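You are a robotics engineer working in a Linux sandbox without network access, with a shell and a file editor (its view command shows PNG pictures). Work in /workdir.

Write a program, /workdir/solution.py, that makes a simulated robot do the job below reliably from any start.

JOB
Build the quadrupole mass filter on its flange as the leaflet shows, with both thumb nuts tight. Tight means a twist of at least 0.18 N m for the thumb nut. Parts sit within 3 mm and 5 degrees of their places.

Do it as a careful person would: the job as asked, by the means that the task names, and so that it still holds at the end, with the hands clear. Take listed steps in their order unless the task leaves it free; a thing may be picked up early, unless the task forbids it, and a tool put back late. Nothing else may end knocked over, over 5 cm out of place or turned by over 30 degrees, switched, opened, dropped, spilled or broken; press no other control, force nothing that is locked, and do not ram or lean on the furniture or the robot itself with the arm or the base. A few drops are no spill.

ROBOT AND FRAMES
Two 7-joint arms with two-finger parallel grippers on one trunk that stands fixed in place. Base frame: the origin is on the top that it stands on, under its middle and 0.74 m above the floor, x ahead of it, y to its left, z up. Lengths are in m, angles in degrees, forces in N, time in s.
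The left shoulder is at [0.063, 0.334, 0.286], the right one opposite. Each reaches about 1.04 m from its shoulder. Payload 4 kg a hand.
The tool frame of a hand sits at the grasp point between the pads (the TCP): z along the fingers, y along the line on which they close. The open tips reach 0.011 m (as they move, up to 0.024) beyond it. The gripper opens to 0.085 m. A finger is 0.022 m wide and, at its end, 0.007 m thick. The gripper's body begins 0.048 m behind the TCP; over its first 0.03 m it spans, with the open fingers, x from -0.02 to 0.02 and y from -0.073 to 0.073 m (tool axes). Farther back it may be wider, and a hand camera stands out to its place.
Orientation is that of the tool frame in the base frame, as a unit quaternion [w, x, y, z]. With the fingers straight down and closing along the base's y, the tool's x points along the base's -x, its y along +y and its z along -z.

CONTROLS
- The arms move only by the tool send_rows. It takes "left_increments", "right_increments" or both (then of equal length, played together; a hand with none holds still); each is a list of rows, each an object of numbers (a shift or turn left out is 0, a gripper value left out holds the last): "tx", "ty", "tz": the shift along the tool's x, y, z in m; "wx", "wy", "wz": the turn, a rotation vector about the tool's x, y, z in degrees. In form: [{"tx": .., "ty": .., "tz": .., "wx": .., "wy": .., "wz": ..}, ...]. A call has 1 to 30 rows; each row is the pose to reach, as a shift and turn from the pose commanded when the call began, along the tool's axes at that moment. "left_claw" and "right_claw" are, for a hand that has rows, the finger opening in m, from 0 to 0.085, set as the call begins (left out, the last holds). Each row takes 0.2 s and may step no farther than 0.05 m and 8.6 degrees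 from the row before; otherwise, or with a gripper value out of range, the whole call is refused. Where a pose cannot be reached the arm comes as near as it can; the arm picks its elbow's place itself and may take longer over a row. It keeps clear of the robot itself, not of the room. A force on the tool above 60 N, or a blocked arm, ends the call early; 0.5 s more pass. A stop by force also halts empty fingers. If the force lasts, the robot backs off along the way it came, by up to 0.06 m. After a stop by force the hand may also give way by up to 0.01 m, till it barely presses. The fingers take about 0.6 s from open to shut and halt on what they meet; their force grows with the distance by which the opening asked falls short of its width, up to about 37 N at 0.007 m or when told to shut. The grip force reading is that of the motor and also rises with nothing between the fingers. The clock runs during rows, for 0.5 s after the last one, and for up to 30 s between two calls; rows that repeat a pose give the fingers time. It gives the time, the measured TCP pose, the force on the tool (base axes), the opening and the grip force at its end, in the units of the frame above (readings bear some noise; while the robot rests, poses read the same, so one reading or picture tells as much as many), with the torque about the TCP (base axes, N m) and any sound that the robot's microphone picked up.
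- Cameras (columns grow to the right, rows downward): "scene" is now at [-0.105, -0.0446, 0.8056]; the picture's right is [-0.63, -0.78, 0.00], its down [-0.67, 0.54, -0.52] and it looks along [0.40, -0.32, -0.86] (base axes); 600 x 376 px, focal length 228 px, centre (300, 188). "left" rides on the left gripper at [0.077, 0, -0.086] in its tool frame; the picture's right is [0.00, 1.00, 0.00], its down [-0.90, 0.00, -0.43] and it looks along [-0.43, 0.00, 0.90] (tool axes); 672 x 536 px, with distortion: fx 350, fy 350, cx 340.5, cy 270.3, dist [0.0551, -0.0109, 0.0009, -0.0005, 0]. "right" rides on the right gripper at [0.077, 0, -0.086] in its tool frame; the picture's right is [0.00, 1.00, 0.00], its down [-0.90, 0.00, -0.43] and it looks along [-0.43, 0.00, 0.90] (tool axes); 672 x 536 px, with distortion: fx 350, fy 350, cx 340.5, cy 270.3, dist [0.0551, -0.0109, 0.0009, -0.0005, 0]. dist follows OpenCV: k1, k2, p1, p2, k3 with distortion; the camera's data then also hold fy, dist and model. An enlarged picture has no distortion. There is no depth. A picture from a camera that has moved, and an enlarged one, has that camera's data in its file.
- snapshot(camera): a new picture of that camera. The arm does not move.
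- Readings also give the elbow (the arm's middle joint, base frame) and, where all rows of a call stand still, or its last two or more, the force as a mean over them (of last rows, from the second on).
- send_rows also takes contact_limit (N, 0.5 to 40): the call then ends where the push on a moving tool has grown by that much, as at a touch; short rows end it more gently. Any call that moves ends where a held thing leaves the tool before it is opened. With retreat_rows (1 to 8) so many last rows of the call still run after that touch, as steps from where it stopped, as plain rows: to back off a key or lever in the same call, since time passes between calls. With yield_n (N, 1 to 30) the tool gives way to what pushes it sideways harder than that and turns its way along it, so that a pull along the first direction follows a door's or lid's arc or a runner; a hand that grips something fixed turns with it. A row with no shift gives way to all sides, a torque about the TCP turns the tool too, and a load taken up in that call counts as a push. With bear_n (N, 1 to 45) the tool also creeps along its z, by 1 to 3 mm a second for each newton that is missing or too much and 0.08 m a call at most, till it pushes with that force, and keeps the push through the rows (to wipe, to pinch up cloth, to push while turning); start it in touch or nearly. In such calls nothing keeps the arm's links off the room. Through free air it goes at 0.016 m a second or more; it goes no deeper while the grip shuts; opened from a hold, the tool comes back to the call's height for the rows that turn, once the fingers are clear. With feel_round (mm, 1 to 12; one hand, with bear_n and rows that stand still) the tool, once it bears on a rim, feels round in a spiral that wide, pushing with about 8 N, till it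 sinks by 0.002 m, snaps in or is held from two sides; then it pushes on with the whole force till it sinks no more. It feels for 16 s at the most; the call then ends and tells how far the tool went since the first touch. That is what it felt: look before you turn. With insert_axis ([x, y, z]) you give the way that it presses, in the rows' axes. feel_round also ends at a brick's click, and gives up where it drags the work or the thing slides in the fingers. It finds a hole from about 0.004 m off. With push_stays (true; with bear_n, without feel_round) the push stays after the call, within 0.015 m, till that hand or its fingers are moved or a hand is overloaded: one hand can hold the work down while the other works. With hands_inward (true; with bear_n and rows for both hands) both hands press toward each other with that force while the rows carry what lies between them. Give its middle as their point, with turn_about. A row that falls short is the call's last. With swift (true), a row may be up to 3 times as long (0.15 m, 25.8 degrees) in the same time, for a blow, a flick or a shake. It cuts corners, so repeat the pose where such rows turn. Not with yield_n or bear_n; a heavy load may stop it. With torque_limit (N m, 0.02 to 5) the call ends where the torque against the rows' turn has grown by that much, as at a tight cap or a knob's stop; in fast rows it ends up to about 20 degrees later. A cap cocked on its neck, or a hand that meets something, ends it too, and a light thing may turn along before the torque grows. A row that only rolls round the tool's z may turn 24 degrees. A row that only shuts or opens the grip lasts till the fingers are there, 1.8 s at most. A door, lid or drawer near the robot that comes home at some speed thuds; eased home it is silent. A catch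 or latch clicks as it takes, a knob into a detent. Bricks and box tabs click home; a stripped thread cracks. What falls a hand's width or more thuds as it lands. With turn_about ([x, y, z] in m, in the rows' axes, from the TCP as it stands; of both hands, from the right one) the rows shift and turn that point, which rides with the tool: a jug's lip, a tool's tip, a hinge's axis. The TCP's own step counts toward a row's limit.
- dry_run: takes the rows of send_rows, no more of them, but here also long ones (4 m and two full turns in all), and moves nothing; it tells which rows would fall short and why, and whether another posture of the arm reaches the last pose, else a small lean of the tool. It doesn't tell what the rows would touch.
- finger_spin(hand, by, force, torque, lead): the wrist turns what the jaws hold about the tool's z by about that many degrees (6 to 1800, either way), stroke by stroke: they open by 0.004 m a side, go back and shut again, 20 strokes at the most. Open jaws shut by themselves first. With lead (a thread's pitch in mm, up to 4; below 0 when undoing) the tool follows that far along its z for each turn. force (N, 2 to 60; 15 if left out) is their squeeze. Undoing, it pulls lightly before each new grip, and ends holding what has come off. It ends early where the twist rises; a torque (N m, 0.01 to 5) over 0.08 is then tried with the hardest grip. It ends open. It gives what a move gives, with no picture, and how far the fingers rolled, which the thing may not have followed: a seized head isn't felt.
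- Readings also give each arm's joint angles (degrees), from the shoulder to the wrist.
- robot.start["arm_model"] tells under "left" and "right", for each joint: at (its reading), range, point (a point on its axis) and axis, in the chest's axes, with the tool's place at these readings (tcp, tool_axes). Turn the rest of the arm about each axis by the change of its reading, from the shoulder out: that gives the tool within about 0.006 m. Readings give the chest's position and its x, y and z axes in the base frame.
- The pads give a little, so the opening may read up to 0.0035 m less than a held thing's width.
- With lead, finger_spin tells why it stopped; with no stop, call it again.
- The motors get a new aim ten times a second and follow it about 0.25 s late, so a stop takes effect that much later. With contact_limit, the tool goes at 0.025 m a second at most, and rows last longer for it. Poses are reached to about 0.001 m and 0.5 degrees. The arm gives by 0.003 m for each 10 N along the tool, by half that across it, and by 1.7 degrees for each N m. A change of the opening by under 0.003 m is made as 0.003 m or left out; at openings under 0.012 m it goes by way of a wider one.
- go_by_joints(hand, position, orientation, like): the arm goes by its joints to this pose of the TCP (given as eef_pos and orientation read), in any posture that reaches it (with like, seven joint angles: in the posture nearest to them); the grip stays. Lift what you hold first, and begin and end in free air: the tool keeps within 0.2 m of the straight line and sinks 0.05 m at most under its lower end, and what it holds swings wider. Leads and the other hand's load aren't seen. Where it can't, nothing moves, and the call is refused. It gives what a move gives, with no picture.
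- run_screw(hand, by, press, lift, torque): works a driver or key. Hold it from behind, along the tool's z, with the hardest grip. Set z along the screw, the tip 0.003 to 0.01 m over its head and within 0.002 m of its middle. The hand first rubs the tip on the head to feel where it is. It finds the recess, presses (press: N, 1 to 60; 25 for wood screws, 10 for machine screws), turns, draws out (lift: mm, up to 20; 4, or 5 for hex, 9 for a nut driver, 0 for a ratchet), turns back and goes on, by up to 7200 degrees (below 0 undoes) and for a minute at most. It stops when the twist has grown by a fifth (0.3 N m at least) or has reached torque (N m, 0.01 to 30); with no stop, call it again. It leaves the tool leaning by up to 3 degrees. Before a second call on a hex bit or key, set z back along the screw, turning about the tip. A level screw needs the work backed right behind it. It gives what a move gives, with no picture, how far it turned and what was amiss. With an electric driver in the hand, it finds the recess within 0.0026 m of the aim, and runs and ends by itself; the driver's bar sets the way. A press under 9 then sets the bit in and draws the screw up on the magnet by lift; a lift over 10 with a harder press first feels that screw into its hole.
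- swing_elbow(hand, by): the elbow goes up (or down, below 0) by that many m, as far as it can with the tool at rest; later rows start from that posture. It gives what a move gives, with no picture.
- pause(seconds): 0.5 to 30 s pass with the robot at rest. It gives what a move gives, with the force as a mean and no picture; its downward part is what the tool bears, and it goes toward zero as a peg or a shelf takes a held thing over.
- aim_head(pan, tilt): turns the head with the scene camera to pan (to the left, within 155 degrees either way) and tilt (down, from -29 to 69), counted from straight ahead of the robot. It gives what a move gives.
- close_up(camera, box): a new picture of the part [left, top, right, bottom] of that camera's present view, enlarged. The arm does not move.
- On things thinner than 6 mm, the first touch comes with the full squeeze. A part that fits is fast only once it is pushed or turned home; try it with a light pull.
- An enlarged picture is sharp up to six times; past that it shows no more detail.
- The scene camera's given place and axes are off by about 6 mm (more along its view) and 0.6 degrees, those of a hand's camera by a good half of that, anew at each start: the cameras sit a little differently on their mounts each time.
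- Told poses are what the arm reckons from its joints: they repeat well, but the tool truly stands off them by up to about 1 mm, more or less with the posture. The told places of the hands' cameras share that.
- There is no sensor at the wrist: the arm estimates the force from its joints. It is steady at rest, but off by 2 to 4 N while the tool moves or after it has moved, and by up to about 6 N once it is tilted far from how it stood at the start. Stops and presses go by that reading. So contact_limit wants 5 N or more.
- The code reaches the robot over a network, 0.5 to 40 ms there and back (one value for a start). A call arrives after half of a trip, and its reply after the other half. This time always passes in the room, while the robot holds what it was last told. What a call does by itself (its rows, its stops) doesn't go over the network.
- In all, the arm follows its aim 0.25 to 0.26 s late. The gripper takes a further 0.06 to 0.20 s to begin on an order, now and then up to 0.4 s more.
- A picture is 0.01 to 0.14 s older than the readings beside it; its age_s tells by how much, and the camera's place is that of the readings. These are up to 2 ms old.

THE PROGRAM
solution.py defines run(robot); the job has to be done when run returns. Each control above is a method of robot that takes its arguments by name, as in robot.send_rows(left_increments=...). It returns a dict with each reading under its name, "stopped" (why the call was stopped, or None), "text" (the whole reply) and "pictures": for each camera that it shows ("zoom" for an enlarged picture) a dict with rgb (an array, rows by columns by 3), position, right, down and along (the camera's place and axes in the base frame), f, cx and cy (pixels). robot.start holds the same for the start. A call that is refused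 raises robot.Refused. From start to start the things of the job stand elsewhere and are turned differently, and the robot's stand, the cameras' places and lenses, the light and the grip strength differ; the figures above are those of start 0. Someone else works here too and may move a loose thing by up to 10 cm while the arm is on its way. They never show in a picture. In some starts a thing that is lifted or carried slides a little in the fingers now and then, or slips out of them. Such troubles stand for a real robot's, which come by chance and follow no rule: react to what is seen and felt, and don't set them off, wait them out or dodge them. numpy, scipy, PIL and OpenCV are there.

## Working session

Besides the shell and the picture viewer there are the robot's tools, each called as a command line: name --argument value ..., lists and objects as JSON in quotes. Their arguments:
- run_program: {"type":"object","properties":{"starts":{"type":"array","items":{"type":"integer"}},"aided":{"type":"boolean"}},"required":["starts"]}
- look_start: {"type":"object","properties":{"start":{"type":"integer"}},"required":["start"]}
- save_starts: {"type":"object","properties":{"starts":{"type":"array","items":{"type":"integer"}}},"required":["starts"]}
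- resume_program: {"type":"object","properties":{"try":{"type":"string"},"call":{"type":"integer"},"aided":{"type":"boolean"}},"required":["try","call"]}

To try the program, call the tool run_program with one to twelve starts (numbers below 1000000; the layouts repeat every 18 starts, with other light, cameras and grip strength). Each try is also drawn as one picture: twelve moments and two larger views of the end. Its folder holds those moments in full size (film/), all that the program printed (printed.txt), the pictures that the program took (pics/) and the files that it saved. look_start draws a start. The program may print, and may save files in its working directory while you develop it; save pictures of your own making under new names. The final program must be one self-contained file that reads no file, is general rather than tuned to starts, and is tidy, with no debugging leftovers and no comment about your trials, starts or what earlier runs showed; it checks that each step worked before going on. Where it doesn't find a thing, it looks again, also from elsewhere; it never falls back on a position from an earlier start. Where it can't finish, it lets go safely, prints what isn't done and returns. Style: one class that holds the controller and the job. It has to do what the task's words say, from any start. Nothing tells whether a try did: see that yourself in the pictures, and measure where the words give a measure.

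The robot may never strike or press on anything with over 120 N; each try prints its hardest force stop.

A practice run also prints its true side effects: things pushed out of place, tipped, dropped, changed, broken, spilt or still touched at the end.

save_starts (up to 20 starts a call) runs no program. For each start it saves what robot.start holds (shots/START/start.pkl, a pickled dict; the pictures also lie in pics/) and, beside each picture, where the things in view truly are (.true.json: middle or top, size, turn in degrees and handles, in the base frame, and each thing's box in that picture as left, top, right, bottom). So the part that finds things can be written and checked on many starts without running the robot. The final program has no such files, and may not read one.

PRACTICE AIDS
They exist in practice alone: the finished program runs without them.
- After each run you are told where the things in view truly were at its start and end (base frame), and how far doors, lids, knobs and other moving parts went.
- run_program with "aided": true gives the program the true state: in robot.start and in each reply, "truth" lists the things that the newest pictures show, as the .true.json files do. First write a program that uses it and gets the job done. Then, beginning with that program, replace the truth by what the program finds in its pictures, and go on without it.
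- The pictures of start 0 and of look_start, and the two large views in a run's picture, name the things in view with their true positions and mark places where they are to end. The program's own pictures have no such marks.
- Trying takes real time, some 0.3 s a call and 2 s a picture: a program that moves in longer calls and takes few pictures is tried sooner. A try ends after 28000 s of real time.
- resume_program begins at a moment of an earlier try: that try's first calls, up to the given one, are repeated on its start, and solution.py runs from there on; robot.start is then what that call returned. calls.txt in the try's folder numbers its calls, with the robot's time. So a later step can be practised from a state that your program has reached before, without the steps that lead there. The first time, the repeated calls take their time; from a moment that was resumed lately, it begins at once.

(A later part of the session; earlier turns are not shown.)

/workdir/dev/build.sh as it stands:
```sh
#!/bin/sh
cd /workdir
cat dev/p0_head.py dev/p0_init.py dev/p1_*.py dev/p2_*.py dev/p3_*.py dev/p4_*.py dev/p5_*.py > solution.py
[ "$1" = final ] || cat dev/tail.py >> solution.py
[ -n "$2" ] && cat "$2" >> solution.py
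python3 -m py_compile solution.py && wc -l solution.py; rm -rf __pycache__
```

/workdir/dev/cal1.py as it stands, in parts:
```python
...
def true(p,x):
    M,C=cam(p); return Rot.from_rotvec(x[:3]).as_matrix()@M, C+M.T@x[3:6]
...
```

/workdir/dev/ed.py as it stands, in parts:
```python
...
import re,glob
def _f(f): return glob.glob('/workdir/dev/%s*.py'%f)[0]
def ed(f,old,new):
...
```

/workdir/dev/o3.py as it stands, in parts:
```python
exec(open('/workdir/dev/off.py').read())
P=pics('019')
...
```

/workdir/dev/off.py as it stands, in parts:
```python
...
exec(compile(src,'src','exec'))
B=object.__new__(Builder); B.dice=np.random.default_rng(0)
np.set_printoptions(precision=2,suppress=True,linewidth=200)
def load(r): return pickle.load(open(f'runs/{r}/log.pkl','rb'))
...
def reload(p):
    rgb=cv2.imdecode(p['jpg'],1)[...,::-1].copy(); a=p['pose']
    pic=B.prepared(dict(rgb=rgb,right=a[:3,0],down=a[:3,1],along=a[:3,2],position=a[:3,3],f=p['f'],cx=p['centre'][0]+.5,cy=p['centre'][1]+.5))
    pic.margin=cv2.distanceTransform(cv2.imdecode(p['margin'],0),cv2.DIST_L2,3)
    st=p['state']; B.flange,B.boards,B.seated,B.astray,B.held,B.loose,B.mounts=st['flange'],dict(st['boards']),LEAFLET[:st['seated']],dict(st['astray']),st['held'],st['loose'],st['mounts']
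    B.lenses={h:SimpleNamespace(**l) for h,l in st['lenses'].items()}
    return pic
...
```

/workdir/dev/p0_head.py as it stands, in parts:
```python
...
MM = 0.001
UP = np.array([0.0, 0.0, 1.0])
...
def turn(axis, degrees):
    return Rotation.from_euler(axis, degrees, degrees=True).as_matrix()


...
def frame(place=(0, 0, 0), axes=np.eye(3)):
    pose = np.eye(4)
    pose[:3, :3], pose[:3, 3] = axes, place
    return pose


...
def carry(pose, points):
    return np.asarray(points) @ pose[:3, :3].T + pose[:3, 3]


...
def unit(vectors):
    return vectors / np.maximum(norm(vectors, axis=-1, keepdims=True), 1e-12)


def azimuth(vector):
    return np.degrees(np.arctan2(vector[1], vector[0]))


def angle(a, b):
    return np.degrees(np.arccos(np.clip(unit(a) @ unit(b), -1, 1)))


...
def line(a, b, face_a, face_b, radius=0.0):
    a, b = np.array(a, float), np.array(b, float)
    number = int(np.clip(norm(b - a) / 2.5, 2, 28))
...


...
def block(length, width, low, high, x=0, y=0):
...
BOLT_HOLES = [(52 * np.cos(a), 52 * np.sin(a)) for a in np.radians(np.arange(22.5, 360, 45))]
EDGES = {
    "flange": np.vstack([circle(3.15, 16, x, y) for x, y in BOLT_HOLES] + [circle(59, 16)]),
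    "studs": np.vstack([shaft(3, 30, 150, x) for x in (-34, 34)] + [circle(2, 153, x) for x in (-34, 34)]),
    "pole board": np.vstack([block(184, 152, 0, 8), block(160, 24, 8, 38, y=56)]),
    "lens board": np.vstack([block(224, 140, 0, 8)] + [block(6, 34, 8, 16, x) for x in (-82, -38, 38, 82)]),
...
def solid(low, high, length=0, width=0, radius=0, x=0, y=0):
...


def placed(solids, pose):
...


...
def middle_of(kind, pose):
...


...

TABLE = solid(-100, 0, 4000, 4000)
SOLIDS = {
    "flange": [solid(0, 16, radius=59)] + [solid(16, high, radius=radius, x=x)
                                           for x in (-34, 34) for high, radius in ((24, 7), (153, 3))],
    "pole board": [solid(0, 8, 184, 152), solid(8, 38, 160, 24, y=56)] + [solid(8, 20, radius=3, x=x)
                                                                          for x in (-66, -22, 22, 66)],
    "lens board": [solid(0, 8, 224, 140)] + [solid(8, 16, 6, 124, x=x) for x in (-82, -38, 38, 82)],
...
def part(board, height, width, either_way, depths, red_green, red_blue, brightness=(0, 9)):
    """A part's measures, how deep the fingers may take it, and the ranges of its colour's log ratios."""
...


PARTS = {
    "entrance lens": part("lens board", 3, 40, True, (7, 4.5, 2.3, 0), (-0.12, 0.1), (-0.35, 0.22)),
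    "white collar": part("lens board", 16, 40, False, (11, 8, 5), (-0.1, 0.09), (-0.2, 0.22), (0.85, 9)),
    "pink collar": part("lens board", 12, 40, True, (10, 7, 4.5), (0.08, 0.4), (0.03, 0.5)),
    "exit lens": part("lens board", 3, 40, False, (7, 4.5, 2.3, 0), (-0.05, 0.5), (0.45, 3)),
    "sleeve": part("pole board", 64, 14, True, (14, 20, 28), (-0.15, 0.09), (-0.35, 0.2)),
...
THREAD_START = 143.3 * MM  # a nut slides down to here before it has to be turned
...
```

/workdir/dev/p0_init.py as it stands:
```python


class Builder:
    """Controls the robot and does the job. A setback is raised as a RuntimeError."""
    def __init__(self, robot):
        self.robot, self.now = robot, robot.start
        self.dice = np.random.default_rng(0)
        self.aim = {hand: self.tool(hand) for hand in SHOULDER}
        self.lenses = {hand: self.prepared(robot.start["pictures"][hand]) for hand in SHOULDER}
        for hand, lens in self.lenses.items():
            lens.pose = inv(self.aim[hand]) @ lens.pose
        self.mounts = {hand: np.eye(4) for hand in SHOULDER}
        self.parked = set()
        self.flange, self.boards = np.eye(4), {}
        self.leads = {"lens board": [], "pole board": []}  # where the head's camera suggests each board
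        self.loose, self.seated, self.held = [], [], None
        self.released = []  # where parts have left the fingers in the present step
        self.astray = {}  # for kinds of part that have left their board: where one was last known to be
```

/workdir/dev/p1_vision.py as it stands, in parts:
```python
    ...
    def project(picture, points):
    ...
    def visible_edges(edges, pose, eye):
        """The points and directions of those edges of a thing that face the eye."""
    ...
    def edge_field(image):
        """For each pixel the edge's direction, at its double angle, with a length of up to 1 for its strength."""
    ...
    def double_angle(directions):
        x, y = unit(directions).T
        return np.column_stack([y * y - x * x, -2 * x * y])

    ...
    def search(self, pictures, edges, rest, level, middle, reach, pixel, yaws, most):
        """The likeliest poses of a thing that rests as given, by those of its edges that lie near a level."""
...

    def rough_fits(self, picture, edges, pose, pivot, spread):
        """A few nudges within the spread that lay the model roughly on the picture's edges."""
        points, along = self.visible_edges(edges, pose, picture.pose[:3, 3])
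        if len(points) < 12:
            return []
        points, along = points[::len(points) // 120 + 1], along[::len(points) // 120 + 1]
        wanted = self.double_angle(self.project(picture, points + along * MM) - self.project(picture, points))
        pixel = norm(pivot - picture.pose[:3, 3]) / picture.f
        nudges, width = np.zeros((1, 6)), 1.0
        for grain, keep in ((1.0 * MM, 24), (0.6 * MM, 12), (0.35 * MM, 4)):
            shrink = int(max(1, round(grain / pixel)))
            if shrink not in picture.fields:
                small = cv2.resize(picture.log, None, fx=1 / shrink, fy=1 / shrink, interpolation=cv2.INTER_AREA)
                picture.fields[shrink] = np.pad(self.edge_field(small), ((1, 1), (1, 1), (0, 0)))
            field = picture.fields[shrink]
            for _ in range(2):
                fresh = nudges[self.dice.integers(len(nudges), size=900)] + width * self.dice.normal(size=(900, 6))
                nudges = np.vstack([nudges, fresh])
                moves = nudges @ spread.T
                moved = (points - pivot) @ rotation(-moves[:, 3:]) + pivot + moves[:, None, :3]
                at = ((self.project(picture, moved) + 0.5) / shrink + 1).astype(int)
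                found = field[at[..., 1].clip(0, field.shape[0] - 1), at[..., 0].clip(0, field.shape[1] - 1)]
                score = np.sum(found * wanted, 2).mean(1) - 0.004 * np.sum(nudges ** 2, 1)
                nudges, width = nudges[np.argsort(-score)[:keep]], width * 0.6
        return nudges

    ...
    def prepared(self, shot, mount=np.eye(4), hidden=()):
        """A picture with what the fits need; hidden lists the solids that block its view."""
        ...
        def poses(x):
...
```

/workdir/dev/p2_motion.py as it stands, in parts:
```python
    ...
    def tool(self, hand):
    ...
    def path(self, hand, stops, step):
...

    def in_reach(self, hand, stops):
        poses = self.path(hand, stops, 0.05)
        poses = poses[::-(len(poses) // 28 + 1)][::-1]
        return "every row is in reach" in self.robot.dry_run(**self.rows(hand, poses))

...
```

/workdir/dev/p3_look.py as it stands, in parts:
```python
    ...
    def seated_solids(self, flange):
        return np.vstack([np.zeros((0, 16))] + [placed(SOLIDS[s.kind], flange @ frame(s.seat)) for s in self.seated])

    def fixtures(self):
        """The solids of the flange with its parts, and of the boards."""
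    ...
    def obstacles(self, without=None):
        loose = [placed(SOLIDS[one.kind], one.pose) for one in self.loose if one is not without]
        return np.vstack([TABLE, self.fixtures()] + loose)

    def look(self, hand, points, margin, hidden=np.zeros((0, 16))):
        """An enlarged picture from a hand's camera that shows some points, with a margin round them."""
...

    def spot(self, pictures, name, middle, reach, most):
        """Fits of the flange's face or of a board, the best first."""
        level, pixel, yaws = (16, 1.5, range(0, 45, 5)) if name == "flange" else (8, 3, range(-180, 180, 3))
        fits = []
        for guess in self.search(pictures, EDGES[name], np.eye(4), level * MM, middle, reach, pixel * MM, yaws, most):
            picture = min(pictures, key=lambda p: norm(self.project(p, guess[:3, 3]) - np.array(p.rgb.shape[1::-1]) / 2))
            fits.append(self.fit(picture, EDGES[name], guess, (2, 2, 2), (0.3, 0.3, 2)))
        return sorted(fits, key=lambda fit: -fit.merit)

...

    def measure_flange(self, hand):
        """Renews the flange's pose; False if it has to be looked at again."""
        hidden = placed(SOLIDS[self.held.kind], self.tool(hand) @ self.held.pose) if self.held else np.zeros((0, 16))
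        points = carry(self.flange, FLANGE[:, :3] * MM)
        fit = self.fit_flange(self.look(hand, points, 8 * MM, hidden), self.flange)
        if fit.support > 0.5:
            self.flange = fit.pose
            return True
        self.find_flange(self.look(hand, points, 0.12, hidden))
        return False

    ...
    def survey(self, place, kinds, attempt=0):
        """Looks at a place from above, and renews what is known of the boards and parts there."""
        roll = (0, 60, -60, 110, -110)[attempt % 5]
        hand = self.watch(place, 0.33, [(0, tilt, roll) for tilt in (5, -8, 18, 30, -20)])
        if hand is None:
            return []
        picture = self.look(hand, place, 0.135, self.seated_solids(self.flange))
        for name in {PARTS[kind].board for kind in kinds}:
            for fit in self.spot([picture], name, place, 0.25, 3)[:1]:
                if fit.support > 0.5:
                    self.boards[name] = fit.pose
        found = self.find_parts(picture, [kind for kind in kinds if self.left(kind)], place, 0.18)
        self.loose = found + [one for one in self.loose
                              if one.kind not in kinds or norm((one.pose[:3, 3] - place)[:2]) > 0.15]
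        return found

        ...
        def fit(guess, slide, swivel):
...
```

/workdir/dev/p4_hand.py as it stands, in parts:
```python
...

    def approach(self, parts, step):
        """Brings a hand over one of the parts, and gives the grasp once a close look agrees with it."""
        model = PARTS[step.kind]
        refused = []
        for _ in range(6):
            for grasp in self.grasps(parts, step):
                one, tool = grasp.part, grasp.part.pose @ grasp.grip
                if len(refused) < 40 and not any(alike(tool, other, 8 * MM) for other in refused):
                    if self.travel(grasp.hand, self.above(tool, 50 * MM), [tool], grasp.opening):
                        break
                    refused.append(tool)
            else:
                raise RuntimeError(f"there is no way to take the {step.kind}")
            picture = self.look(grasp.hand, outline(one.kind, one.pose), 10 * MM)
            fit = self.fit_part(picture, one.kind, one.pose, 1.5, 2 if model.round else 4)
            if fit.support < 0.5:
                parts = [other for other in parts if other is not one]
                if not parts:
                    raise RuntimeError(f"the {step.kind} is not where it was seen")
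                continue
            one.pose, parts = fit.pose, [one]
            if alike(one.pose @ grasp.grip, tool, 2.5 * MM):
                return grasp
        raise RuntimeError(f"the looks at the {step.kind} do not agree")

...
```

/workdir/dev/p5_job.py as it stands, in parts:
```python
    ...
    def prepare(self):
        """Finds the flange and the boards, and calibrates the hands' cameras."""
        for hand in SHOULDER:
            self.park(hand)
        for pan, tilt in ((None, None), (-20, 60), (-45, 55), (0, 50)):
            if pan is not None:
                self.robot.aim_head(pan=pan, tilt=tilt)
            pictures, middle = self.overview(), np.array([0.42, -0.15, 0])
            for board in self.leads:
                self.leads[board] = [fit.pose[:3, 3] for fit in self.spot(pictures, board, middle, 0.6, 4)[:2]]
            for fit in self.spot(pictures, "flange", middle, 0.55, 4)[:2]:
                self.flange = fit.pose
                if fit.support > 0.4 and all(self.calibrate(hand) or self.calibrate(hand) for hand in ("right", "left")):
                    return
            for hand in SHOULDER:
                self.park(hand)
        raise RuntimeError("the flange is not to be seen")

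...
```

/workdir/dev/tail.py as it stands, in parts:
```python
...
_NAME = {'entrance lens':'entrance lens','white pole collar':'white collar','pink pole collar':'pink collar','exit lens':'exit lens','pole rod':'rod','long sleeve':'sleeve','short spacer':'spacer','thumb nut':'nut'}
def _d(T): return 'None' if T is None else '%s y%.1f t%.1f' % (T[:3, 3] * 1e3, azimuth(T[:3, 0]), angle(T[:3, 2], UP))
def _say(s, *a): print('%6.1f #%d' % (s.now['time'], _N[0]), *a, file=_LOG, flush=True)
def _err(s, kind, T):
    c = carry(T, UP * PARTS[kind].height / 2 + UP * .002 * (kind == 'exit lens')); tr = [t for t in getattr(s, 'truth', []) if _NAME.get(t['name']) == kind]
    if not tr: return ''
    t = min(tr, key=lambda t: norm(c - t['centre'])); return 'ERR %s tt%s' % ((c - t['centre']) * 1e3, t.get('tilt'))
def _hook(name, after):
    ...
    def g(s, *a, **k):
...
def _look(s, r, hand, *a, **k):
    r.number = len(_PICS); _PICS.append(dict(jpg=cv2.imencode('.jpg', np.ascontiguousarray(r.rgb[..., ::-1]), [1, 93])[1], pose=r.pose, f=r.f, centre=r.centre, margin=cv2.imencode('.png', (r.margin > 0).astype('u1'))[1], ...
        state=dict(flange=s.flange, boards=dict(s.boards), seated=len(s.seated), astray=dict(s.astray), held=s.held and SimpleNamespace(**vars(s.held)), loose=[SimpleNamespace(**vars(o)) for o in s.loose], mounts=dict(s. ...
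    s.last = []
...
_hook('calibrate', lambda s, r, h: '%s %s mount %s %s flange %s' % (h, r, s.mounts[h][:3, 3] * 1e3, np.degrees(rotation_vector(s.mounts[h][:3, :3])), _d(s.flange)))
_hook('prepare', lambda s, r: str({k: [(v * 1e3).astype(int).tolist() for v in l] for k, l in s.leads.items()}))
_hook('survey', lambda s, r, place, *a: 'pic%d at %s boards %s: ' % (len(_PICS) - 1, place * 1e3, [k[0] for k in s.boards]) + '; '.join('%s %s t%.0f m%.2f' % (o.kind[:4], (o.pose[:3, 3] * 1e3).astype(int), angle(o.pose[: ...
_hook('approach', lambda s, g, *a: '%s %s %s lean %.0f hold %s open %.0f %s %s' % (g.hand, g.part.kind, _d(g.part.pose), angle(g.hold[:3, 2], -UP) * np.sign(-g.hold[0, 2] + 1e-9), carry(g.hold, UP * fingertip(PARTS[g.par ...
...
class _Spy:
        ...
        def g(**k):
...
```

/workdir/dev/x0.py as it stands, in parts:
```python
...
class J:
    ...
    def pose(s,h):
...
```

View /workdir/view/a.png

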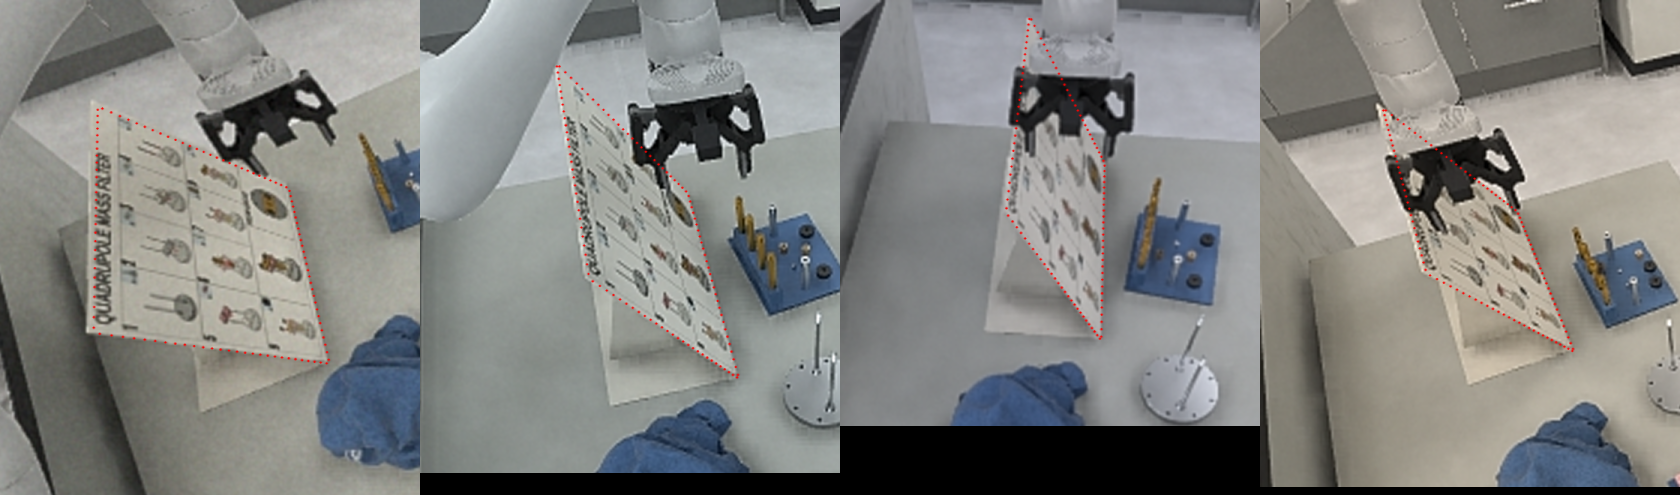

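```bash
cd /workdir; sed -i 's/LEAFLET/STEPS/g' dev/p*.py dev/off.py dev/tail.py; python3 - <<'E'
import sys; sys.path.insert(0,'/workdir/dev'); from ed import *
ed('p0_head','''    "pole board": np.vstack([block(184''','''    "leaflet": np.vstack([line(a, b, UP, UP) for a, b in zip(PANEL, PANEL[1:] + PANEL[:1])]),
    "pole board": np.vstack([block(184''')
ed('p0_head','''EDGES = {''','''PANEL = [(-210, -96, 0), (210, -96, 0), (210, 57, 265), (-210, 57, 265)]
EDGES = {''')
ed('p0_head','''    "pole board": [solid(0, 8, 184''','''    "leaflet": placed(solid(0, 320, 440, 30), frame((0, -0.09, 0), turn("x", -30))),
    "pole board": [solid(0, 8, 184''')
ed('p0_init','''        self.flange, self.boards = np.eye(4), {}
''','''        self.flange, self.boards, self.leaflet = np.eye(4), {}, NOTHING
''')
ed('p0_head','''TABLE = solid(-100, 0, 4000, 4000)
''','''NOTHING = np.zeros((0, 16))
TABLE = solid(-100, 0, 4000, 4000)
''')
import re
for f in ('p3_look.py',):
    s=open('/workdir/dev/'+f).read(); open('/workdir/dev/'+f,'w').write(s.replace('np.zeros((0, 16))','NOTHING'))
ed('p3','np.vstack([TABLE, self.fixtures()] + loose)','np.vstack([TABLE, self.leaflet, self.fixtures()] + loose)')
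ed('p3','picture = self.look(hand, place, 0.135, self.seated_solids(self.flange))','picture = self.look(hand, place, 0.135, np.vstack([self.leaflet, self.seated_solids(self.flange)[:0]]))')
ed('p3','np.vstack([self.leaflet, self.seated_solids(self.flange)[:0]])','self.leaflet')
ed('p1','''    def rough_fits(self''','''    def agreement(self, picture, points, wanted, shrink=1):
        """How well the edges of a picture, shrunk by a factor, run as wanted at each set of points."""
        if shrink not in picture.fields:
            small = cv2.resize(picture.log, None, fx=1 / shrink, fy=1 / shrink, interpolation=cv2.INTER_AREA)
            picture.fields[shrink] = np.pad(self.edge_field(small), ((1, 1), (1, 1), (0, 0)))
        field, at = picture.fields[shrink], ((self.project(picture, points) + 0.5) / shrink + 1).astype(int)
        found = field[at[..., 1].clip(0, field.shape[0] - 1), at[..., 0].clip(0, field.shape[1] - 1)]
        return np.sum(found * wanted, 2).mean(1)

    def rough_fits(self''')
ed('p1','''            if shrink not in picture.fields:
                small = cv2.resize(picture.log, None, fx=1 / shrink, fy=1 / shrink, interpolation=cv2.INTER_AREA)
                picture.fields[shrink] = np.pad(self.edge_field(small), ((1, 1), (1, 1), (0, 0)))
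            field = picture.fields[shrink]
            for _ in range(2):''','''            for _ in range(2):''')
ed('p1','''                at = ((self.project(picture, moved) + 0.5) / shrink + 1).astype(int)
                found = field[at[..., 1].clip(0, field.shape[0] - 1), at[..., 0].clip(0, field.shape[1] - 1)]
                score = np.sum(found * wanted, 2).mean(1) - 0.004 * np.sum(nudges ** 2, 1)
''','''                score = self.agreement(picture, moved, wanted, shrink) - 0.004 * np.sum(nudges ** 2, 1)
''')
ed('p1','''        x, y = unit(directions).T
        return np.column_stack([y * y - x * x, -2 * x * y])''','''        x, y = np.moveaxis(unit(directions), -1, 0)
        return np.stack([y * y - x * x, -2 * x * y], axis=-1)''')
ed('p3','''    def spot(self''','''    def find_leaflet(self):
        """Finds the leaflet where it stands before the robot, for the hands to keep clear of it."""
        self.robot.aim_head(pan=0, tilt=42)
        picture = self.prepared(self.robot.snapshot(camera="scene")["pictures"]["scene"])
        places, guesses = np.mgrid[0.3:1.0:0.008, -0.15:0.3:0.008, 0:1].reshape(3, -1, 1).transpose(1, 2, 0), []
        for yaw in range(-40, 41, 2):
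            points, along = self.visible_edges(EDGES["leaflet"][::2], frame(axes=turn("z", yaw)), 10 * UP)
            ways = self.project(picture, places + points + along * MM) - self.project(picture, places + points)
            score = self.agreement(picture, places + points, self.double_angle(ways))
            guesses.append((score.max(), frame(places[score.argmax(), 0], turn("z", yaw))))
        fits = [self.fit(picture, EDGES["leaflet"], guess, (5, 5, 3), (0.4, 0.4, 1))
                for _, guess in sorted(guesses, key=lambda guess: -guess[0])[:6]]
        best = max(fits, key=lambda fit: fit.merit)
        if best.support > 0.4:
            self.leaflet = placed(SOLIDS["leaflet"], best.pose)

    def spot(self''')
ed('p5','''        for pan, tilt in ((None, None), (-20, 60), (-45, 55), (0, 50)):
            if pan is not None:
                self.robot.aim_head(pan=pan, tilt=tilt)
''','''        self.find_leaflet()
        for pan, tilt in ((-25, 60), (-40, 55), (0, 55), (-10, 68)):
            self.robot.aim_head(pan=pan, tilt=tilt)
''')
s=open('/workdir/dev/off.py').read(); open('/workdir/dev/off.py','w').write(s.replace("B=object.__new__(Builder);","B=object.__new__(Builder); B.leaflet=NOTHING;").replace("    B.lenses={","    B.leaflet=st.get('leaflet',NOTHING); B.lenses={"))
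s=open('/workdir/dev/tail.py').read()
s=s.replace("state=dict(flange=s.flange,","state=dict(leaflet=s.leaflet, flange=s.flange,").replace("_hook('prepare'","_hook('find_leaflet', lambda s, r: str([(l[:3] * 1e3, azimuth(l[3:6])) for l in s.leaflet]))\n_hook('prepare'")
s=s.replace("_err(s, kind, T):\n    c = carry(T, UP * PARTS[kind].height / 2 + UP * .002 * (kind == 'exit lens'))","_err(s, kind, T):\n    c = carry(T, UP * PARTS[kind].height / 2 + UP * .002 * (kind == 'exit lens'))")
s=s.replace("""'; '.join('%s %s t%.0f m%.2f' % (o.kind[:4], (o.pose[:3, 3] * 1e3).astype(int), angle(o.pose[:3, 2], UP), o.merit) for o in r))""","""'; '.join('%s %s t%.0f s%.2f' % (o.kind[:4], (middle_of(o.kind, o.pose) * 1e3).astype(int), angle(o.pose[:3, 2], UP), o.support) for o in r if o.kind == STEPS[len(s.seated)].kind) + ' TRUE ' + ' '.join('%s t%s' % ((np.array(t['centre']) * 1e3).astype(int), t['tilt']) for t in getattr(s, 'truth', []) if _NAME.get(t['name']) == STEPS[len(s.seated)].kind))""")
open('/workdir/dev/tail.py','w').write(s)
E
cat > /tmp/l.py <<'E'
import sys,json; sys.path.insert(0,'dev')
from off import *
for s in range(18):
    st=pickle.load(open(f'shots/{s}/start.pkl','rb')); B.leaflet=NOTHING
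    B.robot=SimpleNamespace(aim_head=lambda **k:0,snapshot=lambda **k:st); t=time.time(); B.find_leaflet()
    tr=[t for f in glob.glob(f'shots/{s}/pics/*.true.json') for t in json.load(open(f))['things'] if 'leaflet' in t['name']]
    T=tr and placed(SOLIDS['leaflet'],frame(np.array(tr[0]['centre'])*(1,1,0),turn('z',tr[0]['yaw'])))[0]
    print(s,'%.1fs'%(time.time()-t),[((l[:3]-(T[:3] if tr else 0))*1e3).round() for l in B.leaflet],bool(tr),end='; ')
E
python3 /tmp/l.py; grep -h "pan\|head" runs/021_start3/calls.txt | head -3; python3 -c "
import pickle
print([pickle.load(open(f'shots/{s}/start.pkl','rb'))['head pan, tilt'] for s in range(18)])"
```

```text
0 2.7s [array([15.,  9.,  1.])] True; 1 2.7s [array([-15.,  14.,  -0.])] True; 2 2.7s [array([-4., -4., -0.])] True; 3 2.7s [array([144.,  21.,  -0.])] True; 4 2.3s [array([-2., -2.,  0.])] True; 5 2.7s [array([692.,  75., 139.])] False; 6 3.0s [array([-1., 12., -1.])] True; 7 2.8s [array([614., 137., 138.])] False; 8 2.8s [array([656.,  55., 139.])] False; 9 2.8s [array([14.,  4., -0.])] True; 10 2.8s [array([-21., -16.,   1.])] True; 11 2.6s [array([16., 10.,  1.])] True; 12 2.7s [array([-2., -5.,  1.])] True; 13 2.5s [array([622.,  82., 139.])] False; 14 2.6s [array([ 8., -6.,  2.])] True; 15 2.8s [array([14., -6., -1.])] True; 16 2.8s [array([18.,  2., -0.])] True; 17 2.9s [array([26., -4.,  0.])] True; [[-39.0, 59.0], [-20.5, 57.2], [-16.8, 60.8], [-17.2, 61.4], [4.8, 63.4], [-21.3, 61.7], [-38.9, 65.3], [-25.6, 61.5], [-21.8, 61.3], [-24.4, 61.5], [-17.1, 60.9], [-33.3, 53.6], [-33.7, 60.7], [-16.8, 61.0], [-35.0, 63.9], [-28.6, 55.3], [-24.7, 62.1], [-23.0, 60.8]]
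```

```bash
cd /workdir; cat > dev/chaos.py <<'E'


# ---- CHAOS: deliberate drops ----
import os as _os
_P = {'entrance lens': .4, 'white collar': .7, 'sleeve': .6, 'pink collar': .5, 'rod': .4, 'spacer': .7, 'exit lens': .7, 'nut': .8}
_R = np.random.default_rng(); _C = {'n': None, 'step': -1}
_take, _play, _insp, _ease = Builder.take, Builder.play, Builder.inspect, Builder.ease_past
def _take2(s, g):
    _take(s, g); _C['n'] = None
    if _C['step'] != len(s.seated):
        _C['step'] = len(s.seated)
        if _R.random() < _P[g.part.kind]: _C['n'] = int(_R.integers(8, 26))
def _play2(s, hand, poses, opening=None, **k):
    if not s.held or _C['n'] is None or hand != s.held.hand: return _play(s, hand, poses, opening, **k)
    if _C['n'] >= len(poses): _C['n'] -= len(poses); return _play(s, hand, poses, opening, **k)
    n, _C['n'] = _C['n'], None
    if n: _play(s, hand, poses[:n], opening, **k)
    _say(s, 'CHAOS drop', s.held.kind, _d(s.tool(hand) @ s.held.pose))
    _play(s, hand, poses[n:n + 1], PARTS[s.held.kind].width + .006)
    return _play(s, hand, [s.aim[hand]] * 2, 0)
def _ease2(s, *a): _C['n'] = None; return _ease(s, *a)
def _insp2(s, st):
    r = _insp(s, st)
    if r is not None and st.kind == 'nut' and r[2, 3] < THREAD_START + .002: return s.flange @ frame(st.seat)
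    return r
Builder.take, Builder.play, Builder.inspect, Builder.ease_past = _take2, _play2, _insp2, _ease2
Builder.tighten = lambda s, st: None
E
cat > dev/story.py <<'E'
"""story.py RUNPREFIX: what followed each drop"""
import sys,glob,re
w=int(sys.argv[2]) if len(sys.argv)>2 else 0
for d in sorted(glob.glob('/workdir/runs/%s*'%sys.argv[1])):
    print('==',d.split('/')[-1]); on=False; buf=[]
    for l in list(open(d+'/dev.txt'))+['0 #0 EOF']:
        if not on and ('CHAOS' in l or 'RAISE' in l or 'Traceback' in l): on=True; buf=[]
        if on: buf.append(l.rstrip())
        if on and ('install DONE' in l or 'EOF' in l):
            on=False; ok='DONE' in l; R=[re.search(r"in (\w+)",x).group(1) for x in buf if 'RAISE' in x]
            ap=[re.sub(r'.*approach \w+ ','',x).split(' hold')[0] for x in buf if ' approach ' in x and 'RAISE' not in x]
            print('OK  ' if ok else 'FAIL',buf[0].split()[0],re.sub(r'\s+',' ',re.sub(r".*(CHAOS drop|RuntimeError)",'',buf[0]))[:52],'| surveys',sum(' survey ' in x for x in buf),','.join(R[1:]),'|',re.sub(r'\s+',' ',ap[0]) if ap else '')
            if w and not ok: print('\n'.join(x[:w] for x in buf if 'in_reach' not in x and 'measure_fl' not in x))
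E
dev/build.sh dev dev/chaos.py
```

```text
1443 solution.py
```

run_program --starts '[0,3,6,8,10,14]' --aided true

```text
start 0: the program ran to its end; ended at 756 s after 549 calls; force stops 0; side effects: none; picture: runs/022_start0/film.png
truly, at the start (base frame, m): entrance lens middle [0.038, -0.2, 0.018], turned -4.0 degrees; white pole collar middle [0.159, -0.225, 0.024], turned -173.0 degrees; pink pole collar middle [0.163, -0.133, 0.022], turned -4.0 degrees; exit lens middle [0.043, -0.124, 0.02], turned -4.0 degrees; pole rod middle [0.601, -0.121, 0.058], turned -12.0 degrees; pole rod middle [0.644, -0.13, 0.058], turned -12.0 degrees; pole rod middle [0.687, -0.139, 0.058], turned -12.0 degrees; pole rod middle [0.73, -0.149, 0.058], turned -12.0 degrees; long sleeve middle [0.589, -0.176, 0.04], turned -12.0 degrees; short spacer middle [0.651, -0.18, 0.016], turned 15.0 degrees; long sleeve middle [0.718, -0.203, 0.04], turned -12.0 degrees; short spacer middle [0.62, -0.224, 0.016], turned -159.0 degrees; thumb nut middle [0.584, -0.21, 0.016], turned 80.0 degrees; thumb nut middle [0.674, -0.229, 0.016], turned -6.0 degrees; quadrupole leaflet middle [0.637, 0.151, 0.133], turned -13.0 degrees; pole board middle [0.654, -0.19, 0.019], turned -12.0 degrees
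truly, at the end (base frame, m): entrance lens middle [0.38, -0.19, 0.026], turned 0.0 degrees; white pole collar middle [0.38, -0.189, 0.035], turned 180.0 degrees; pink pole collar middle [0.381, -0.189, 0.113], turned 0.0 degrees; exit lens middle [0.229, -0.094, 0.008], turned -13.0 degrees; pole rod middle [0.372, -0.182, 0.081], turned -1.0 degrees; pole rod middle [0.388, -0.198, 0.081], turned -34.0 degrees; pole rod middle [0.388, -0.182, 0.081], turned -35.0 degrees; pole rod middle [0.372, -0.197, 0.081], turned -34.0 degrees; long sleeve middle [0.346, -0.19, 0.075], turned 26.0 degrees; short spacer middle [0.414, -0.19, 0.127], turned -17.0 degrees; long sleeve middle [0.414, -0.189, 0.075], turned 18.0 degrees; short spacer middle [0.346, -0.19, 0.127], turned -129.0 degrees; thumb nut middle [0.584, -0.21, 0.016], turned 80.0 degrees; thumb nut middle [0.674, -0.229, 0.016], turned -6.0 degrees; blue lab t-shirt middle [0.267, 0.042, 0.044], its own corners (two of the hem, then the upper outer ends) [[0.276, -0.052, 0.004], [0.248, 0.052, 0.002], [0.396, -0.038, 0.012], [0.208, -0.027, 0.001]], the middle of its top edge [0.3, 0.153, 0.004], 12% lying open; quadrupole leaflet middle [0.637, 0.151, 0.133], turned -13.0 degrees
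Setback: the sleeve slipped out of the fingers.
Setback: the rod slipped out of the fingers.
Setback: the spacer slipped out of the fingers.
Setback: the exit lens slipped out of the fingers.
Setback: there is no way to take the exit lens.
Setback: there is no way to take the exit lens.
Setback: there is no way to take the exit lens.
Setback: there is no way to take the exit lens.
Setback: there is no way to take the exit lens.
Setback: there is no way to take the exit lens.
Setback: there is no way to take the exit lens.
Setback: there is no way to take the exit lens.
Setback: there is no way to take the exit lens.
Setback: there is no way to take the exit lens.
Setback: there is no way to take the exit lens.
Setback: there is no way to take the exit lens.
Setback: there is no way to take the exit lens.
Setback: there is no way to take the exit lens.
Setback: there is no way to take the exit lens.
Not finished: the exit lens is not in its seat. Still to do: exit lens, nut, nut, tightening the nuts.

start 3: the program ran to its end; ended at 625 s after 438 calls; force stops 0; side effects: none; picture: runs/022_start3/film.png
truly, at the start (base frame, m): entrance lens middle [0.056, -0.231, 0.018], turned -2.0 degrees; white pole collar middle [0.176, -0.234, 0.024], turned -2.0 degrees; pink pole collar middle [0.168, -0.171, 0.022], turned 176.0 degrees; exit lens middle [0.058, -0.155, 0.02], turned -2.0 degrees; pole rod middle [0.582, -0.142, 0.058], turned 5.0 degrees; pole rod middle [0.626, -0.138, 0.058], turned 5.0 degrees; pole rod middle [0.67, -0.135, 0.058], turned 5.0 degrees; pole rod middle [0.714, -0.131, 0.058], turned 5.0 degrees; long sleeve middle [0.587, -0.198, 0.04], turned 5.0 degrees; long sleeve middle [0.718, -0.187, 0.04],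 turned 5.0 degrees; short spacer middle [0.666, -0.184, 0.016], turned -77.0 degrees; thumb nut middle [0.646, -0.232, 0.016], turned 32.0 degrees; thumb nut middle [0.698, -0.241, 0.016], turned 5.0 degrees; blue lab t-shirt middle [0.267, 0.042, 0.044], its own corners (two of the hem, then the upper outer ends) [[0.276, -0.052, 0.004], [0.248, 0.052, 0.002], [0.396, -0.039, 0.012], [0.208, -0.027, 0.001]], the middle of its top edge [0.3, 0.152, 0.004], 12% lying open; quadrupole flange middle [0.38, -0.19, 0.077], turned 0.0 degrees; quadrupole leaflet middle [0.74, 0.044, 0.133], turned 6.0 degrees
truly, at the end (base frame, m): entrance lens middle [0.353, -0.102, 0.002], turned 21.0 degrees; white pole collar middle [0.176, -0.234, 0.024], turned -2.0 degrees; pink pole collar middle [0.168, -0.171, 0.022], turned 176.0 degrees; exit lens middle [0.058, -0.155, 0.02], turned -2.0 degrees; pole rod middle [0.582, -0.142, 0.058], turned 5.0 degrees; pole rod middle [0.626, -0.138, 0.058], turned 5.0 degrees; pole rod middle [0.67, -0.135, 0.058], turned 5.0 degrees; pole rod middle [0.714, -0.131, 0.058], turned 5.0 degrees; long sleeve middle [0.587, -0.198, 0.04], turned 5.0 degrees; long sleeve middle [0.718, -0.187, 0.04], turned 5.0 degrees; blue lab t-shirt middle [0.267, 0.042, 0.044], its own corners (two of the hem, then the upper outer ends) [[0.276, -0.052, 0.004], [0.248, 0.052, 0.002], [0.396, -0.039, 0.012], [0.208, -0.027, 0.001]], the middle of its top edge [0.3, 0.152, 0.004], 12% lying open
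Setback: the entrance lens slipped out of the fingers.
Setback: there is no way to take the entrance lens.
Setback: there is no way to take the entrance lens.
Setback: there is no way to take the entrance lens.
Setback: there is no way to take the entrance lens.
Setback: the fingers met something on their way to the entrance lens.
Setback: the fingers did not shut on the entrance lens.
Setback: the fingers met something on their way to the entrance lens.
Setback: the fingers met something on their way to the entrance lens.
Setback: the entrance lens is not where it was seen.
Setback: there is no way to take the entrance lens.
Setback: the entrance lens is not where it was seen.
Setback: there is no way to take the entrance lens.
Setback: the fingers met something on their way to the entrance lens.
Setback: the fingers met something on their way to the entrance lens.
Setback: the fingers met something on their way to the entrance lens.
Not finished: the entrance lens is not in its seat. Still to do: entrance lens, white collar, sleeve, sleeve, pink collar, rod, rod, rod, rod, spacer, spacer, exit lens, nut, nut, tightening the nuts.

start 6: the program ran to its end; ended at 873 s after 521 calls; force stops 0; side effects: none; picture: runs/022_start6/film.png
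truly, at the start (base frame, m): entrance lens middle [0.157, -0.245, 0.018], turned 4.0 degrees; white pole collar middle [0.277, -0.237, 0.024], turned 4.0 degrees; pink pole collar middle [0.249, -0.147, 0.022], turned -107.0 degrees; exit lens middle [0.152, -0.169, 0.02], turned 4.0 degrees; pole rod middle [0.677, -0.197, 0.058], turned 35.0 degrees; pole rod middle [0.713, -0.172, 0.058], turned 35.0 degrees; pole rod middle [0.749, -0.147, 0.058], turned 35.0 degrees; pole rod middle [0.785, -0.121, 0.058], turned 35.0 degrees; long sleeve middle [0.709, -0.243, 0.04], turned 35.0 degrees; short spacer middle [0.717, -0.203, 0.016], turned 32.0 degrees; long sleeve middle [0.817, -0.167, 0.04], turned 35.0 degrees; short spacer middle [0.754, -0.178, 0.016], turned -81.0 degrees; thumb nut middle [0.76, -0.253, 0.016], turned -143.0 degrees; thumb nut middle [0.793, -0.211, 0.016], turned 119.0 degrees; blue lab t-shirt middle [0.367, 0.042, 0.044], its own corners (two of the hem, then the upper outer ends) [[0.376, -0.052, 0.004], [0.348, 0.052, 0.002], [0.496, -0.038, 0.012], [0.308, -0.027, 0.001]], the middle of its top edge [0.4, 0.153, 0.004], 12% lying open; quadrupole leaflet middle [0.763, 0.096, 0.133], turned 9.0 degrees
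truly, at the end (base frame, m): entrance lens middle [0.481, -0.19, 0.026], turned 0.0 degrees; white pole collar middle [0.481, -0.189, 0.035], turned 0.0 degrees; pink pole collar middle [0.48, -0.189, 0.113], turned -180.0 degrees; exit lens middle [0.152, -0.169, 0.02], turned 4.0 degrees; pole rod middle [0.731, -0.212, 0.014], turned 111.0 degrees; pole rod middle [0.473, -0.182, 0.081], turned 33.0 degrees; pole rod middle [0.489, -0.197, 0.081], turned -12.0 degrees; pole rod middle [0.489, -0.182, 0.081], turned 33.0 degrees; long sleeve middle [0.514, -0.189, 0.075], turned 113.0 degrees; short spacer middle [0.717, -0.203, 0.016], turned 32.0 degrees; long sleeve middle [0.446, -0.19, 0.075], turned 51.0 degrees; short spacer middle [0.754, -0.178, 0.016], turned -81.0 degrees; thumb nut middle [0.76, -0.253, 0.016], turned -143.0 degrees; thumb nut middle [0.793, -0.211, 0.016], turned 119.0 degrees; blue lab t-shirt middle [0.367, 0.042, 0.044], its own corners (two of the hem, then the upper outer ends) [[0.376, -0.052, 0.004], [0.348, 0.052, 0.002], [0.496, -0.038, 0.012], [0.308, -0.027, 0.001]], the middle of its top edge [0.4, 0.153, 0.004], 12% lying open
Setback: the white collar slipped out of the fingers.
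Setback: the sleeve slipped out of the fingers.
Setback: there is no way to take the sleeve.
Setback: there is no way to take the sleeve.
Setback: the rod slipped out of the fingers.
Setback: there is no way to take the rod.
Setback: there is no way to take the rod.
Setback: the rod slipped out of the fingers.
Setback: there is no way to take the rod.
Setback: there is no way to take the rod.
Setback: there is no way to take the rod.
Setback: there is no way to take the rod.
Setback: the rod is not where it was seen.
Setback: there is no way to take the rod.
Setback: there is no way to take the rod.
Setback: there is no way to take the rod.
Setback: there is no way to take the rod.
Setback: there is no way to take the rod.
Setback: there is no way to take the rod.
Setback: the rod is not where it was seen.
Setback: the rod is not where it was seen.
Setback: there is no way to take the rod.
Setback: the rod is not where it was seen.
Setback: there is no way to take the rod.
Not finished: the rod is not in its seat. Still to do: rod, spacer, spacer, exit lens, nut, nut, tightening the nuts.

start 8: the program ran to its end; ended at 435 s after 253 calls; force stops 0; side effects: none; picture: runs/022_start8/film.png
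truly, at the start (base frame, m): entrance lens middle [0.038, -0.224, 0.018], turned -1.0 degrees; white pole collar middle [0.158, -0.226, 0.024], turned -1.0 degrees; pink pole collar middle [0.16, -0.15, 0.022], turned -1.0 degrees; exit lens middle [0.04, -0.148, 0.02], turned -1.0 degrees; pole rod middle [0.584, -0.134, 0.058], turned 0.0 degrees; pole rod middle [0.628, -0.134, 0.058], turned 0.0 degrees; pole rod middle [0.672, -0.134, 0.058], turned 0.0 degrees; pole rod middle [0.716, -0.134, 0.058], turned 0.0 degrees; long sleeve middle [0.584, -0.19, 0.04], turned 0.0 degrees; short spacer middle [0.615, -0.187, 0.016], turned -123.0 degrees; long sleeve middle [0.716, -0.19, 0.04], turned 0.0 degrees; short spacer middle [0.647, -0.233, 0.016], turned 156.0 degrees; thumb nut middle [0.574, -0.24, 0.016], turned -148.0 degrees; thumb nut middle [0.691, -0.242, 0.016], turned 0.0 degrees; blue lab t-shirt middle [0.267, 0.042, 0.044], its own corners (two of the hem, then the upper outer ends) [[0.276, -0.052, 0.004], [0.248, 0.052, 0.002], [0.396, -0.039, 0.012], [0.208, -0.027, 0.001]], the middle of its top edge [0.3, 0.152, 0.004], 12% lying open; quadrupole flange middle [0.38, -0.19, 0.077], turned 0.0 degrees
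truly, at the end (base frame, m): entrance lens middle [0.38, -0.19, 0.026], turned 0.0 degrees; white pole collar middle [0.38, -0.19, 0.035], turned 0.0 degrees; pink pole collar middle [0.16, -0.15, 0.022], turned -1.0 degrees; exit lens middle [0.04, -0.148, 0.02], turned -1.0 degrees; pole rod middle [0.584, -0.134, 0.058], turned 0.0 degrees; pole rod middle [0.628, -0.134, 0.058], turned 0.0 degrees; pole rod middle [0.672, -0.134, 0.058], turned 0.0 degrees; pole rod middle [0.716, -0.134, 0.058], turned 0.0 degrees; long sleeve middle [0.346, -0.19, 0.075], turned -11.0 degrees; short spacer middle [0.615, -0.187, 0.016], turned -123.0 degrees; long sleeve middle [0.791, -0.17, 0.007], turned -137.0 degrees; short spacer middle [0.647, -0.233, 0.016], turned 156.0 degrees; thumb nut middle [0.574, -0.24, 0.016], turned -148.0 degrees; thumb nut middle [0.691, -0.242, 0.016], turned 0.0 degrees; blue lab t-shirt middle [0.267, 0.042, 0.044], its own corners (two of the hem, then the upper outer ends) [[0.276, -0.052, 0.004], [0.248, 0.052, 0.002], [0.396, -0.039, 0.012], [0.208, -0.027, 0.001]], the middle of its top edge [0.3, 0.152, 0.004], 12% lying open
Setback: the entrance lens slipped out of the fingers.
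Setback: the sleeve slipped out of the fingers.
Setback: there is no way to take the sleeve.
Setback: there is no way to take the sleeve.
Setback: there is no way to take the sleeve.
Setback: there is no way to take the sleeve.
Setback: there is no way to take the sleeve.
Setback: there is no way to take the sleeve.
Setback: there is no way to take the sleeve.
Setback: there is no way to take the sleeve.
Setback: there is no way to take the sleeve.
Setback: there is no way to take the sleeve.
Setback: there is no way to take the sleeve.
Setback: there is no way to take the sleeve.
Setback: there is no way to take the sleeve.
Setback: there is no way to take the sleeve.
Setback: there is no way to take the sleeve.
Not finished: the sleeve is not in its seat. Still to do: sleeve, pink collar, rod, rod, rod, rod, spacer, spacer, exit lens, nut, nut, tightening the nuts.

start 10: the program ran to its end; ended at 704 s after 413 calls; force stops 0; side effects: none; picture: runs/022_start10/film.png
truly, at the start (base frame, m): entrance lens middle [0.046, -0.227, 0.018], turned -4.0 degrees; white pole collar middle [0.165, -0.235, 0.024], turned -4.0 degrees; pink pole collar middle [0.188, -0.131, 0.02], turned -132.0 degrees; exit lens middle [0.051, -0.152, 0.02], turned -4.0 degrees; pole rod middle [0.583, -0.13, 0.058], turned -5.0 degrees; pole rod middle [0.627, -0.133, 0.058], turned -5.0 degrees; pole rod middle [0.671, -0.137, 0.058], turned -5.0 degrees; pole rod middle [0.715, -0.14, 0.058], turned -5.0 degrees; long sleeve middle [0.579, -0.186, 0.04], turned -5.0 degrees; short spacer middle [0.677, -0.189, 0.016], turned -18.0 degrees; long sleeve middle [0.71, -0.196, 0.04], turned -5.0 degrees; short spacer middle [0.642, -0.257, 0.016],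 turned 10.0 degrees; thumb nut middle [0.574, -0.232, 0.016], turned 75.0 degrees; thumb nut middle [0.713, -0.238, 0.016], turned -103.0 degrees; quadrupole leaflet middle [0.731, 0.042, 0.133], turned 10.0 degrees; pole board middle [0.644, -0.191, 0.019], turned -5.0 degrees
truly, at the end (base frame, m): entrance lens middle [0.381, -0.19, 0.026], turned -180.0 degrees; white pole collar middle [0.38, -0.19, 0.035], turned 180.0 degrees; pink pole collar middle [0.191, -0.132, 0.021], turned -128.0 degrees; exit lens middle [0.051, -0.152, 0.02], turned -4.0 degrees; pole rod middle [0.583, -0.13, 0.058], turned -5.0 degrees; pole rod middle [0.627, -0.133, 0.058], turned -5.0 degrees; pole rod middle [0.671, -0.137, 0.058], turned -5.0 degrees; pole rod middle [0.715, -0.14, 0.058], turned -5.0 degrees; long sleeve middle [0.53, -0.188, 0.011], turned 70.0 degrees; short spacer middle [0.677, -0.189, 0.016], turned -18.0 degrees; long sleeve middle [0.71, -0.196, 0.04], turned -5.0 degrees; short spacer middle [0.642, -0.257, 0.016], turned 10.0 degrees; thumb nut middle [0.574, -0.232, 0.016], turned 75.0 degrees; thumb nut middle [0.713, -0.238, 0.016], turned -103.0 degrees; blue lab t-shirt middle [0.267, 0.042, 0.044], its own corners (two of the hem, then the upper outer ends) [[0.276, -0.052, 0.004], [0.248, 0.052, 0.002], [0.396, -0.038, 0.012], [0.208, -0.027, 0.001]], the middle of its top edge [0.3, 0.153, 0.004], 12% lying open
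Setback: the entrance lens slipped out of the fingers.
Setback: the white collar slipped out of the fingers.
Setback: the sleeve slipped out of the fingers.
Setback: there is no way to take the sleeve.
Setback: there is no way to take the sleeve.
Setback: there is no way to take the sleeve.
Setback: there is no way to take the sleeve.
Setback: there is no way to take the sleeve.
Setback: there is no way to take the sleeve.
Setback: there is no way to take the sleeve.
Setback: there is no way to take the sleeve.
Setback: there is no way to take the sleeve.
Setback: there is no way to take the sleeve.
Setback: there is no way to take the sleeve.
Setback: there is no way to take the sleeve.
Setback: there is no way to take the sleeve.
Setback: there is no way to take the sleeve.
Setback: there is no way to take the sleeve.
Not finished: the sleeve is not in its seat. Still to do: sleeve, sleeve, pink collar, rod, rod, rod, rod, spacer, spacer, exit lens, nut, nut, tightening the nuts.

start 14: the program ran to its end; ended at 750 s after 561 calls; force stops 0; side effects: none; picture: runs/022_start14/film.png
truly, at the start (base frame, m): entrance lens middle [0.053, -0.21, 0.018], turned -7.0 degrees; white pole collar middle [0.189, -0.239, 0.024], turned 42.0 degrees; pink pole collar middle [0.161, -0.123, 0.021], turned -86.0 degrees; exit lens middle [0.063, -0.135, 0.02], turned -7.0 degrees; pole rod middle [0.58, -0.127, 0.058], turned -2.0 degrees; pole rod middle [0.624, -0.128, 0.058], turned -2.0 degrees; pole rod middle [0.668, -0.13, 0.058], turned -2.0 degrees; pole rod middle [0.712, -0.131, 0.058], turned -2.0 degrees; long sleeve middle [0.578, -0.183, 0.04], turned -2.0 degrees; short spacer middle [0.621, -0.165, 0.016], turned 44.0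 degrees; long sleeve middle [0.71, -0.187, 0.04], turned -2.0 degrees; short spacer middle [0.591, -0.156, 0.016], turned -78.0 degrees; thumb nut middle [0.622, -0.223, 0.016], turned -61.0 degrees; thumb nut middle [0.695, -0.257, 0.016], turned 42.0 degrees; quadrupole leaflet middle [0.638, 0.095, 0.133], turned -5.0 degrees; pole board middle [0.644, -0.185, 0.019], turned -2.0 degrees
truly, at the end (base frame, m): entrance lens middle [0.38, -0.189, 0.026], turned 0.0 degrees; white pole collar middle [0.38, -0.19, 0.035], turned -180.0 degrees; pink pole collar middle [0.38, -0.19, 0.113], turned 0.0 degrees; exit lens middle [0.38, -0.19, 0.138], turned 0.0 degrees; pole rod middle [0.388, -0.182, 0.081], turned -10.0 degrees; pole rod middle [0.372, -0.182, 0.081], turned -3.0 degrees; pole rod middle [0.388, -0.198, 0.081], turned -7.0 degrees; pole rod middle [0.372, -0.198, 0.081], turned -8.0 degrees; long sleeve middle [0.346, -0.19, 0.075], turned 40.0 degrees; short spacer middle [0.346, -0.19, 0.127], turned 43.0 degrees; long sleeve middle [0.414, -0.19, 0.075], turned -29.0 degrees; short spacer middle [0.414, -0.19, 0.127], turned -144.0 degrees; thumb nut middle [0.414, -0.19, 0.15], turned -47.0 degrees; thumb nut middle [0.346, -0.19, 0.15], turned 62.0 degrees; blue lab t-shirt middle [0.262, 0.038, 0.038], its own corners (two of the hem, then the upper outer ends) [[0.278, -0.054, 0.004], [0.248, 0.052, 0.002], [0.398, -0.037, 0.012], [0.208, -0.027, 0.001]], the middle of its top edge [0.3, 0.153, 0.004], 13% lying open
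Setback: the sleeve slipped out of the fingers.
Setback: the sleeve is not where it was seen.
Setback: there is no way to take the sleeve.
Setback: the pink collar slipped out of the fingers.
Setback: the spacer slipped out of the fingers.
Setback: the spacer slipped out of the fingers.
Setback: the exit lens slipped out of the fingers.
Setback: the nut slipped out of the fingers.
Setback: the nut is not where it was seen.
Setback: there is no way to take the nut.
Setback: there is no way to take the nut.
Setback: there is no way to take the nut.
Setback: there is no way to take the nut.
Setback: there is no way to take the nut.
The mass filter is built, and both thumb nuts are tight.
```

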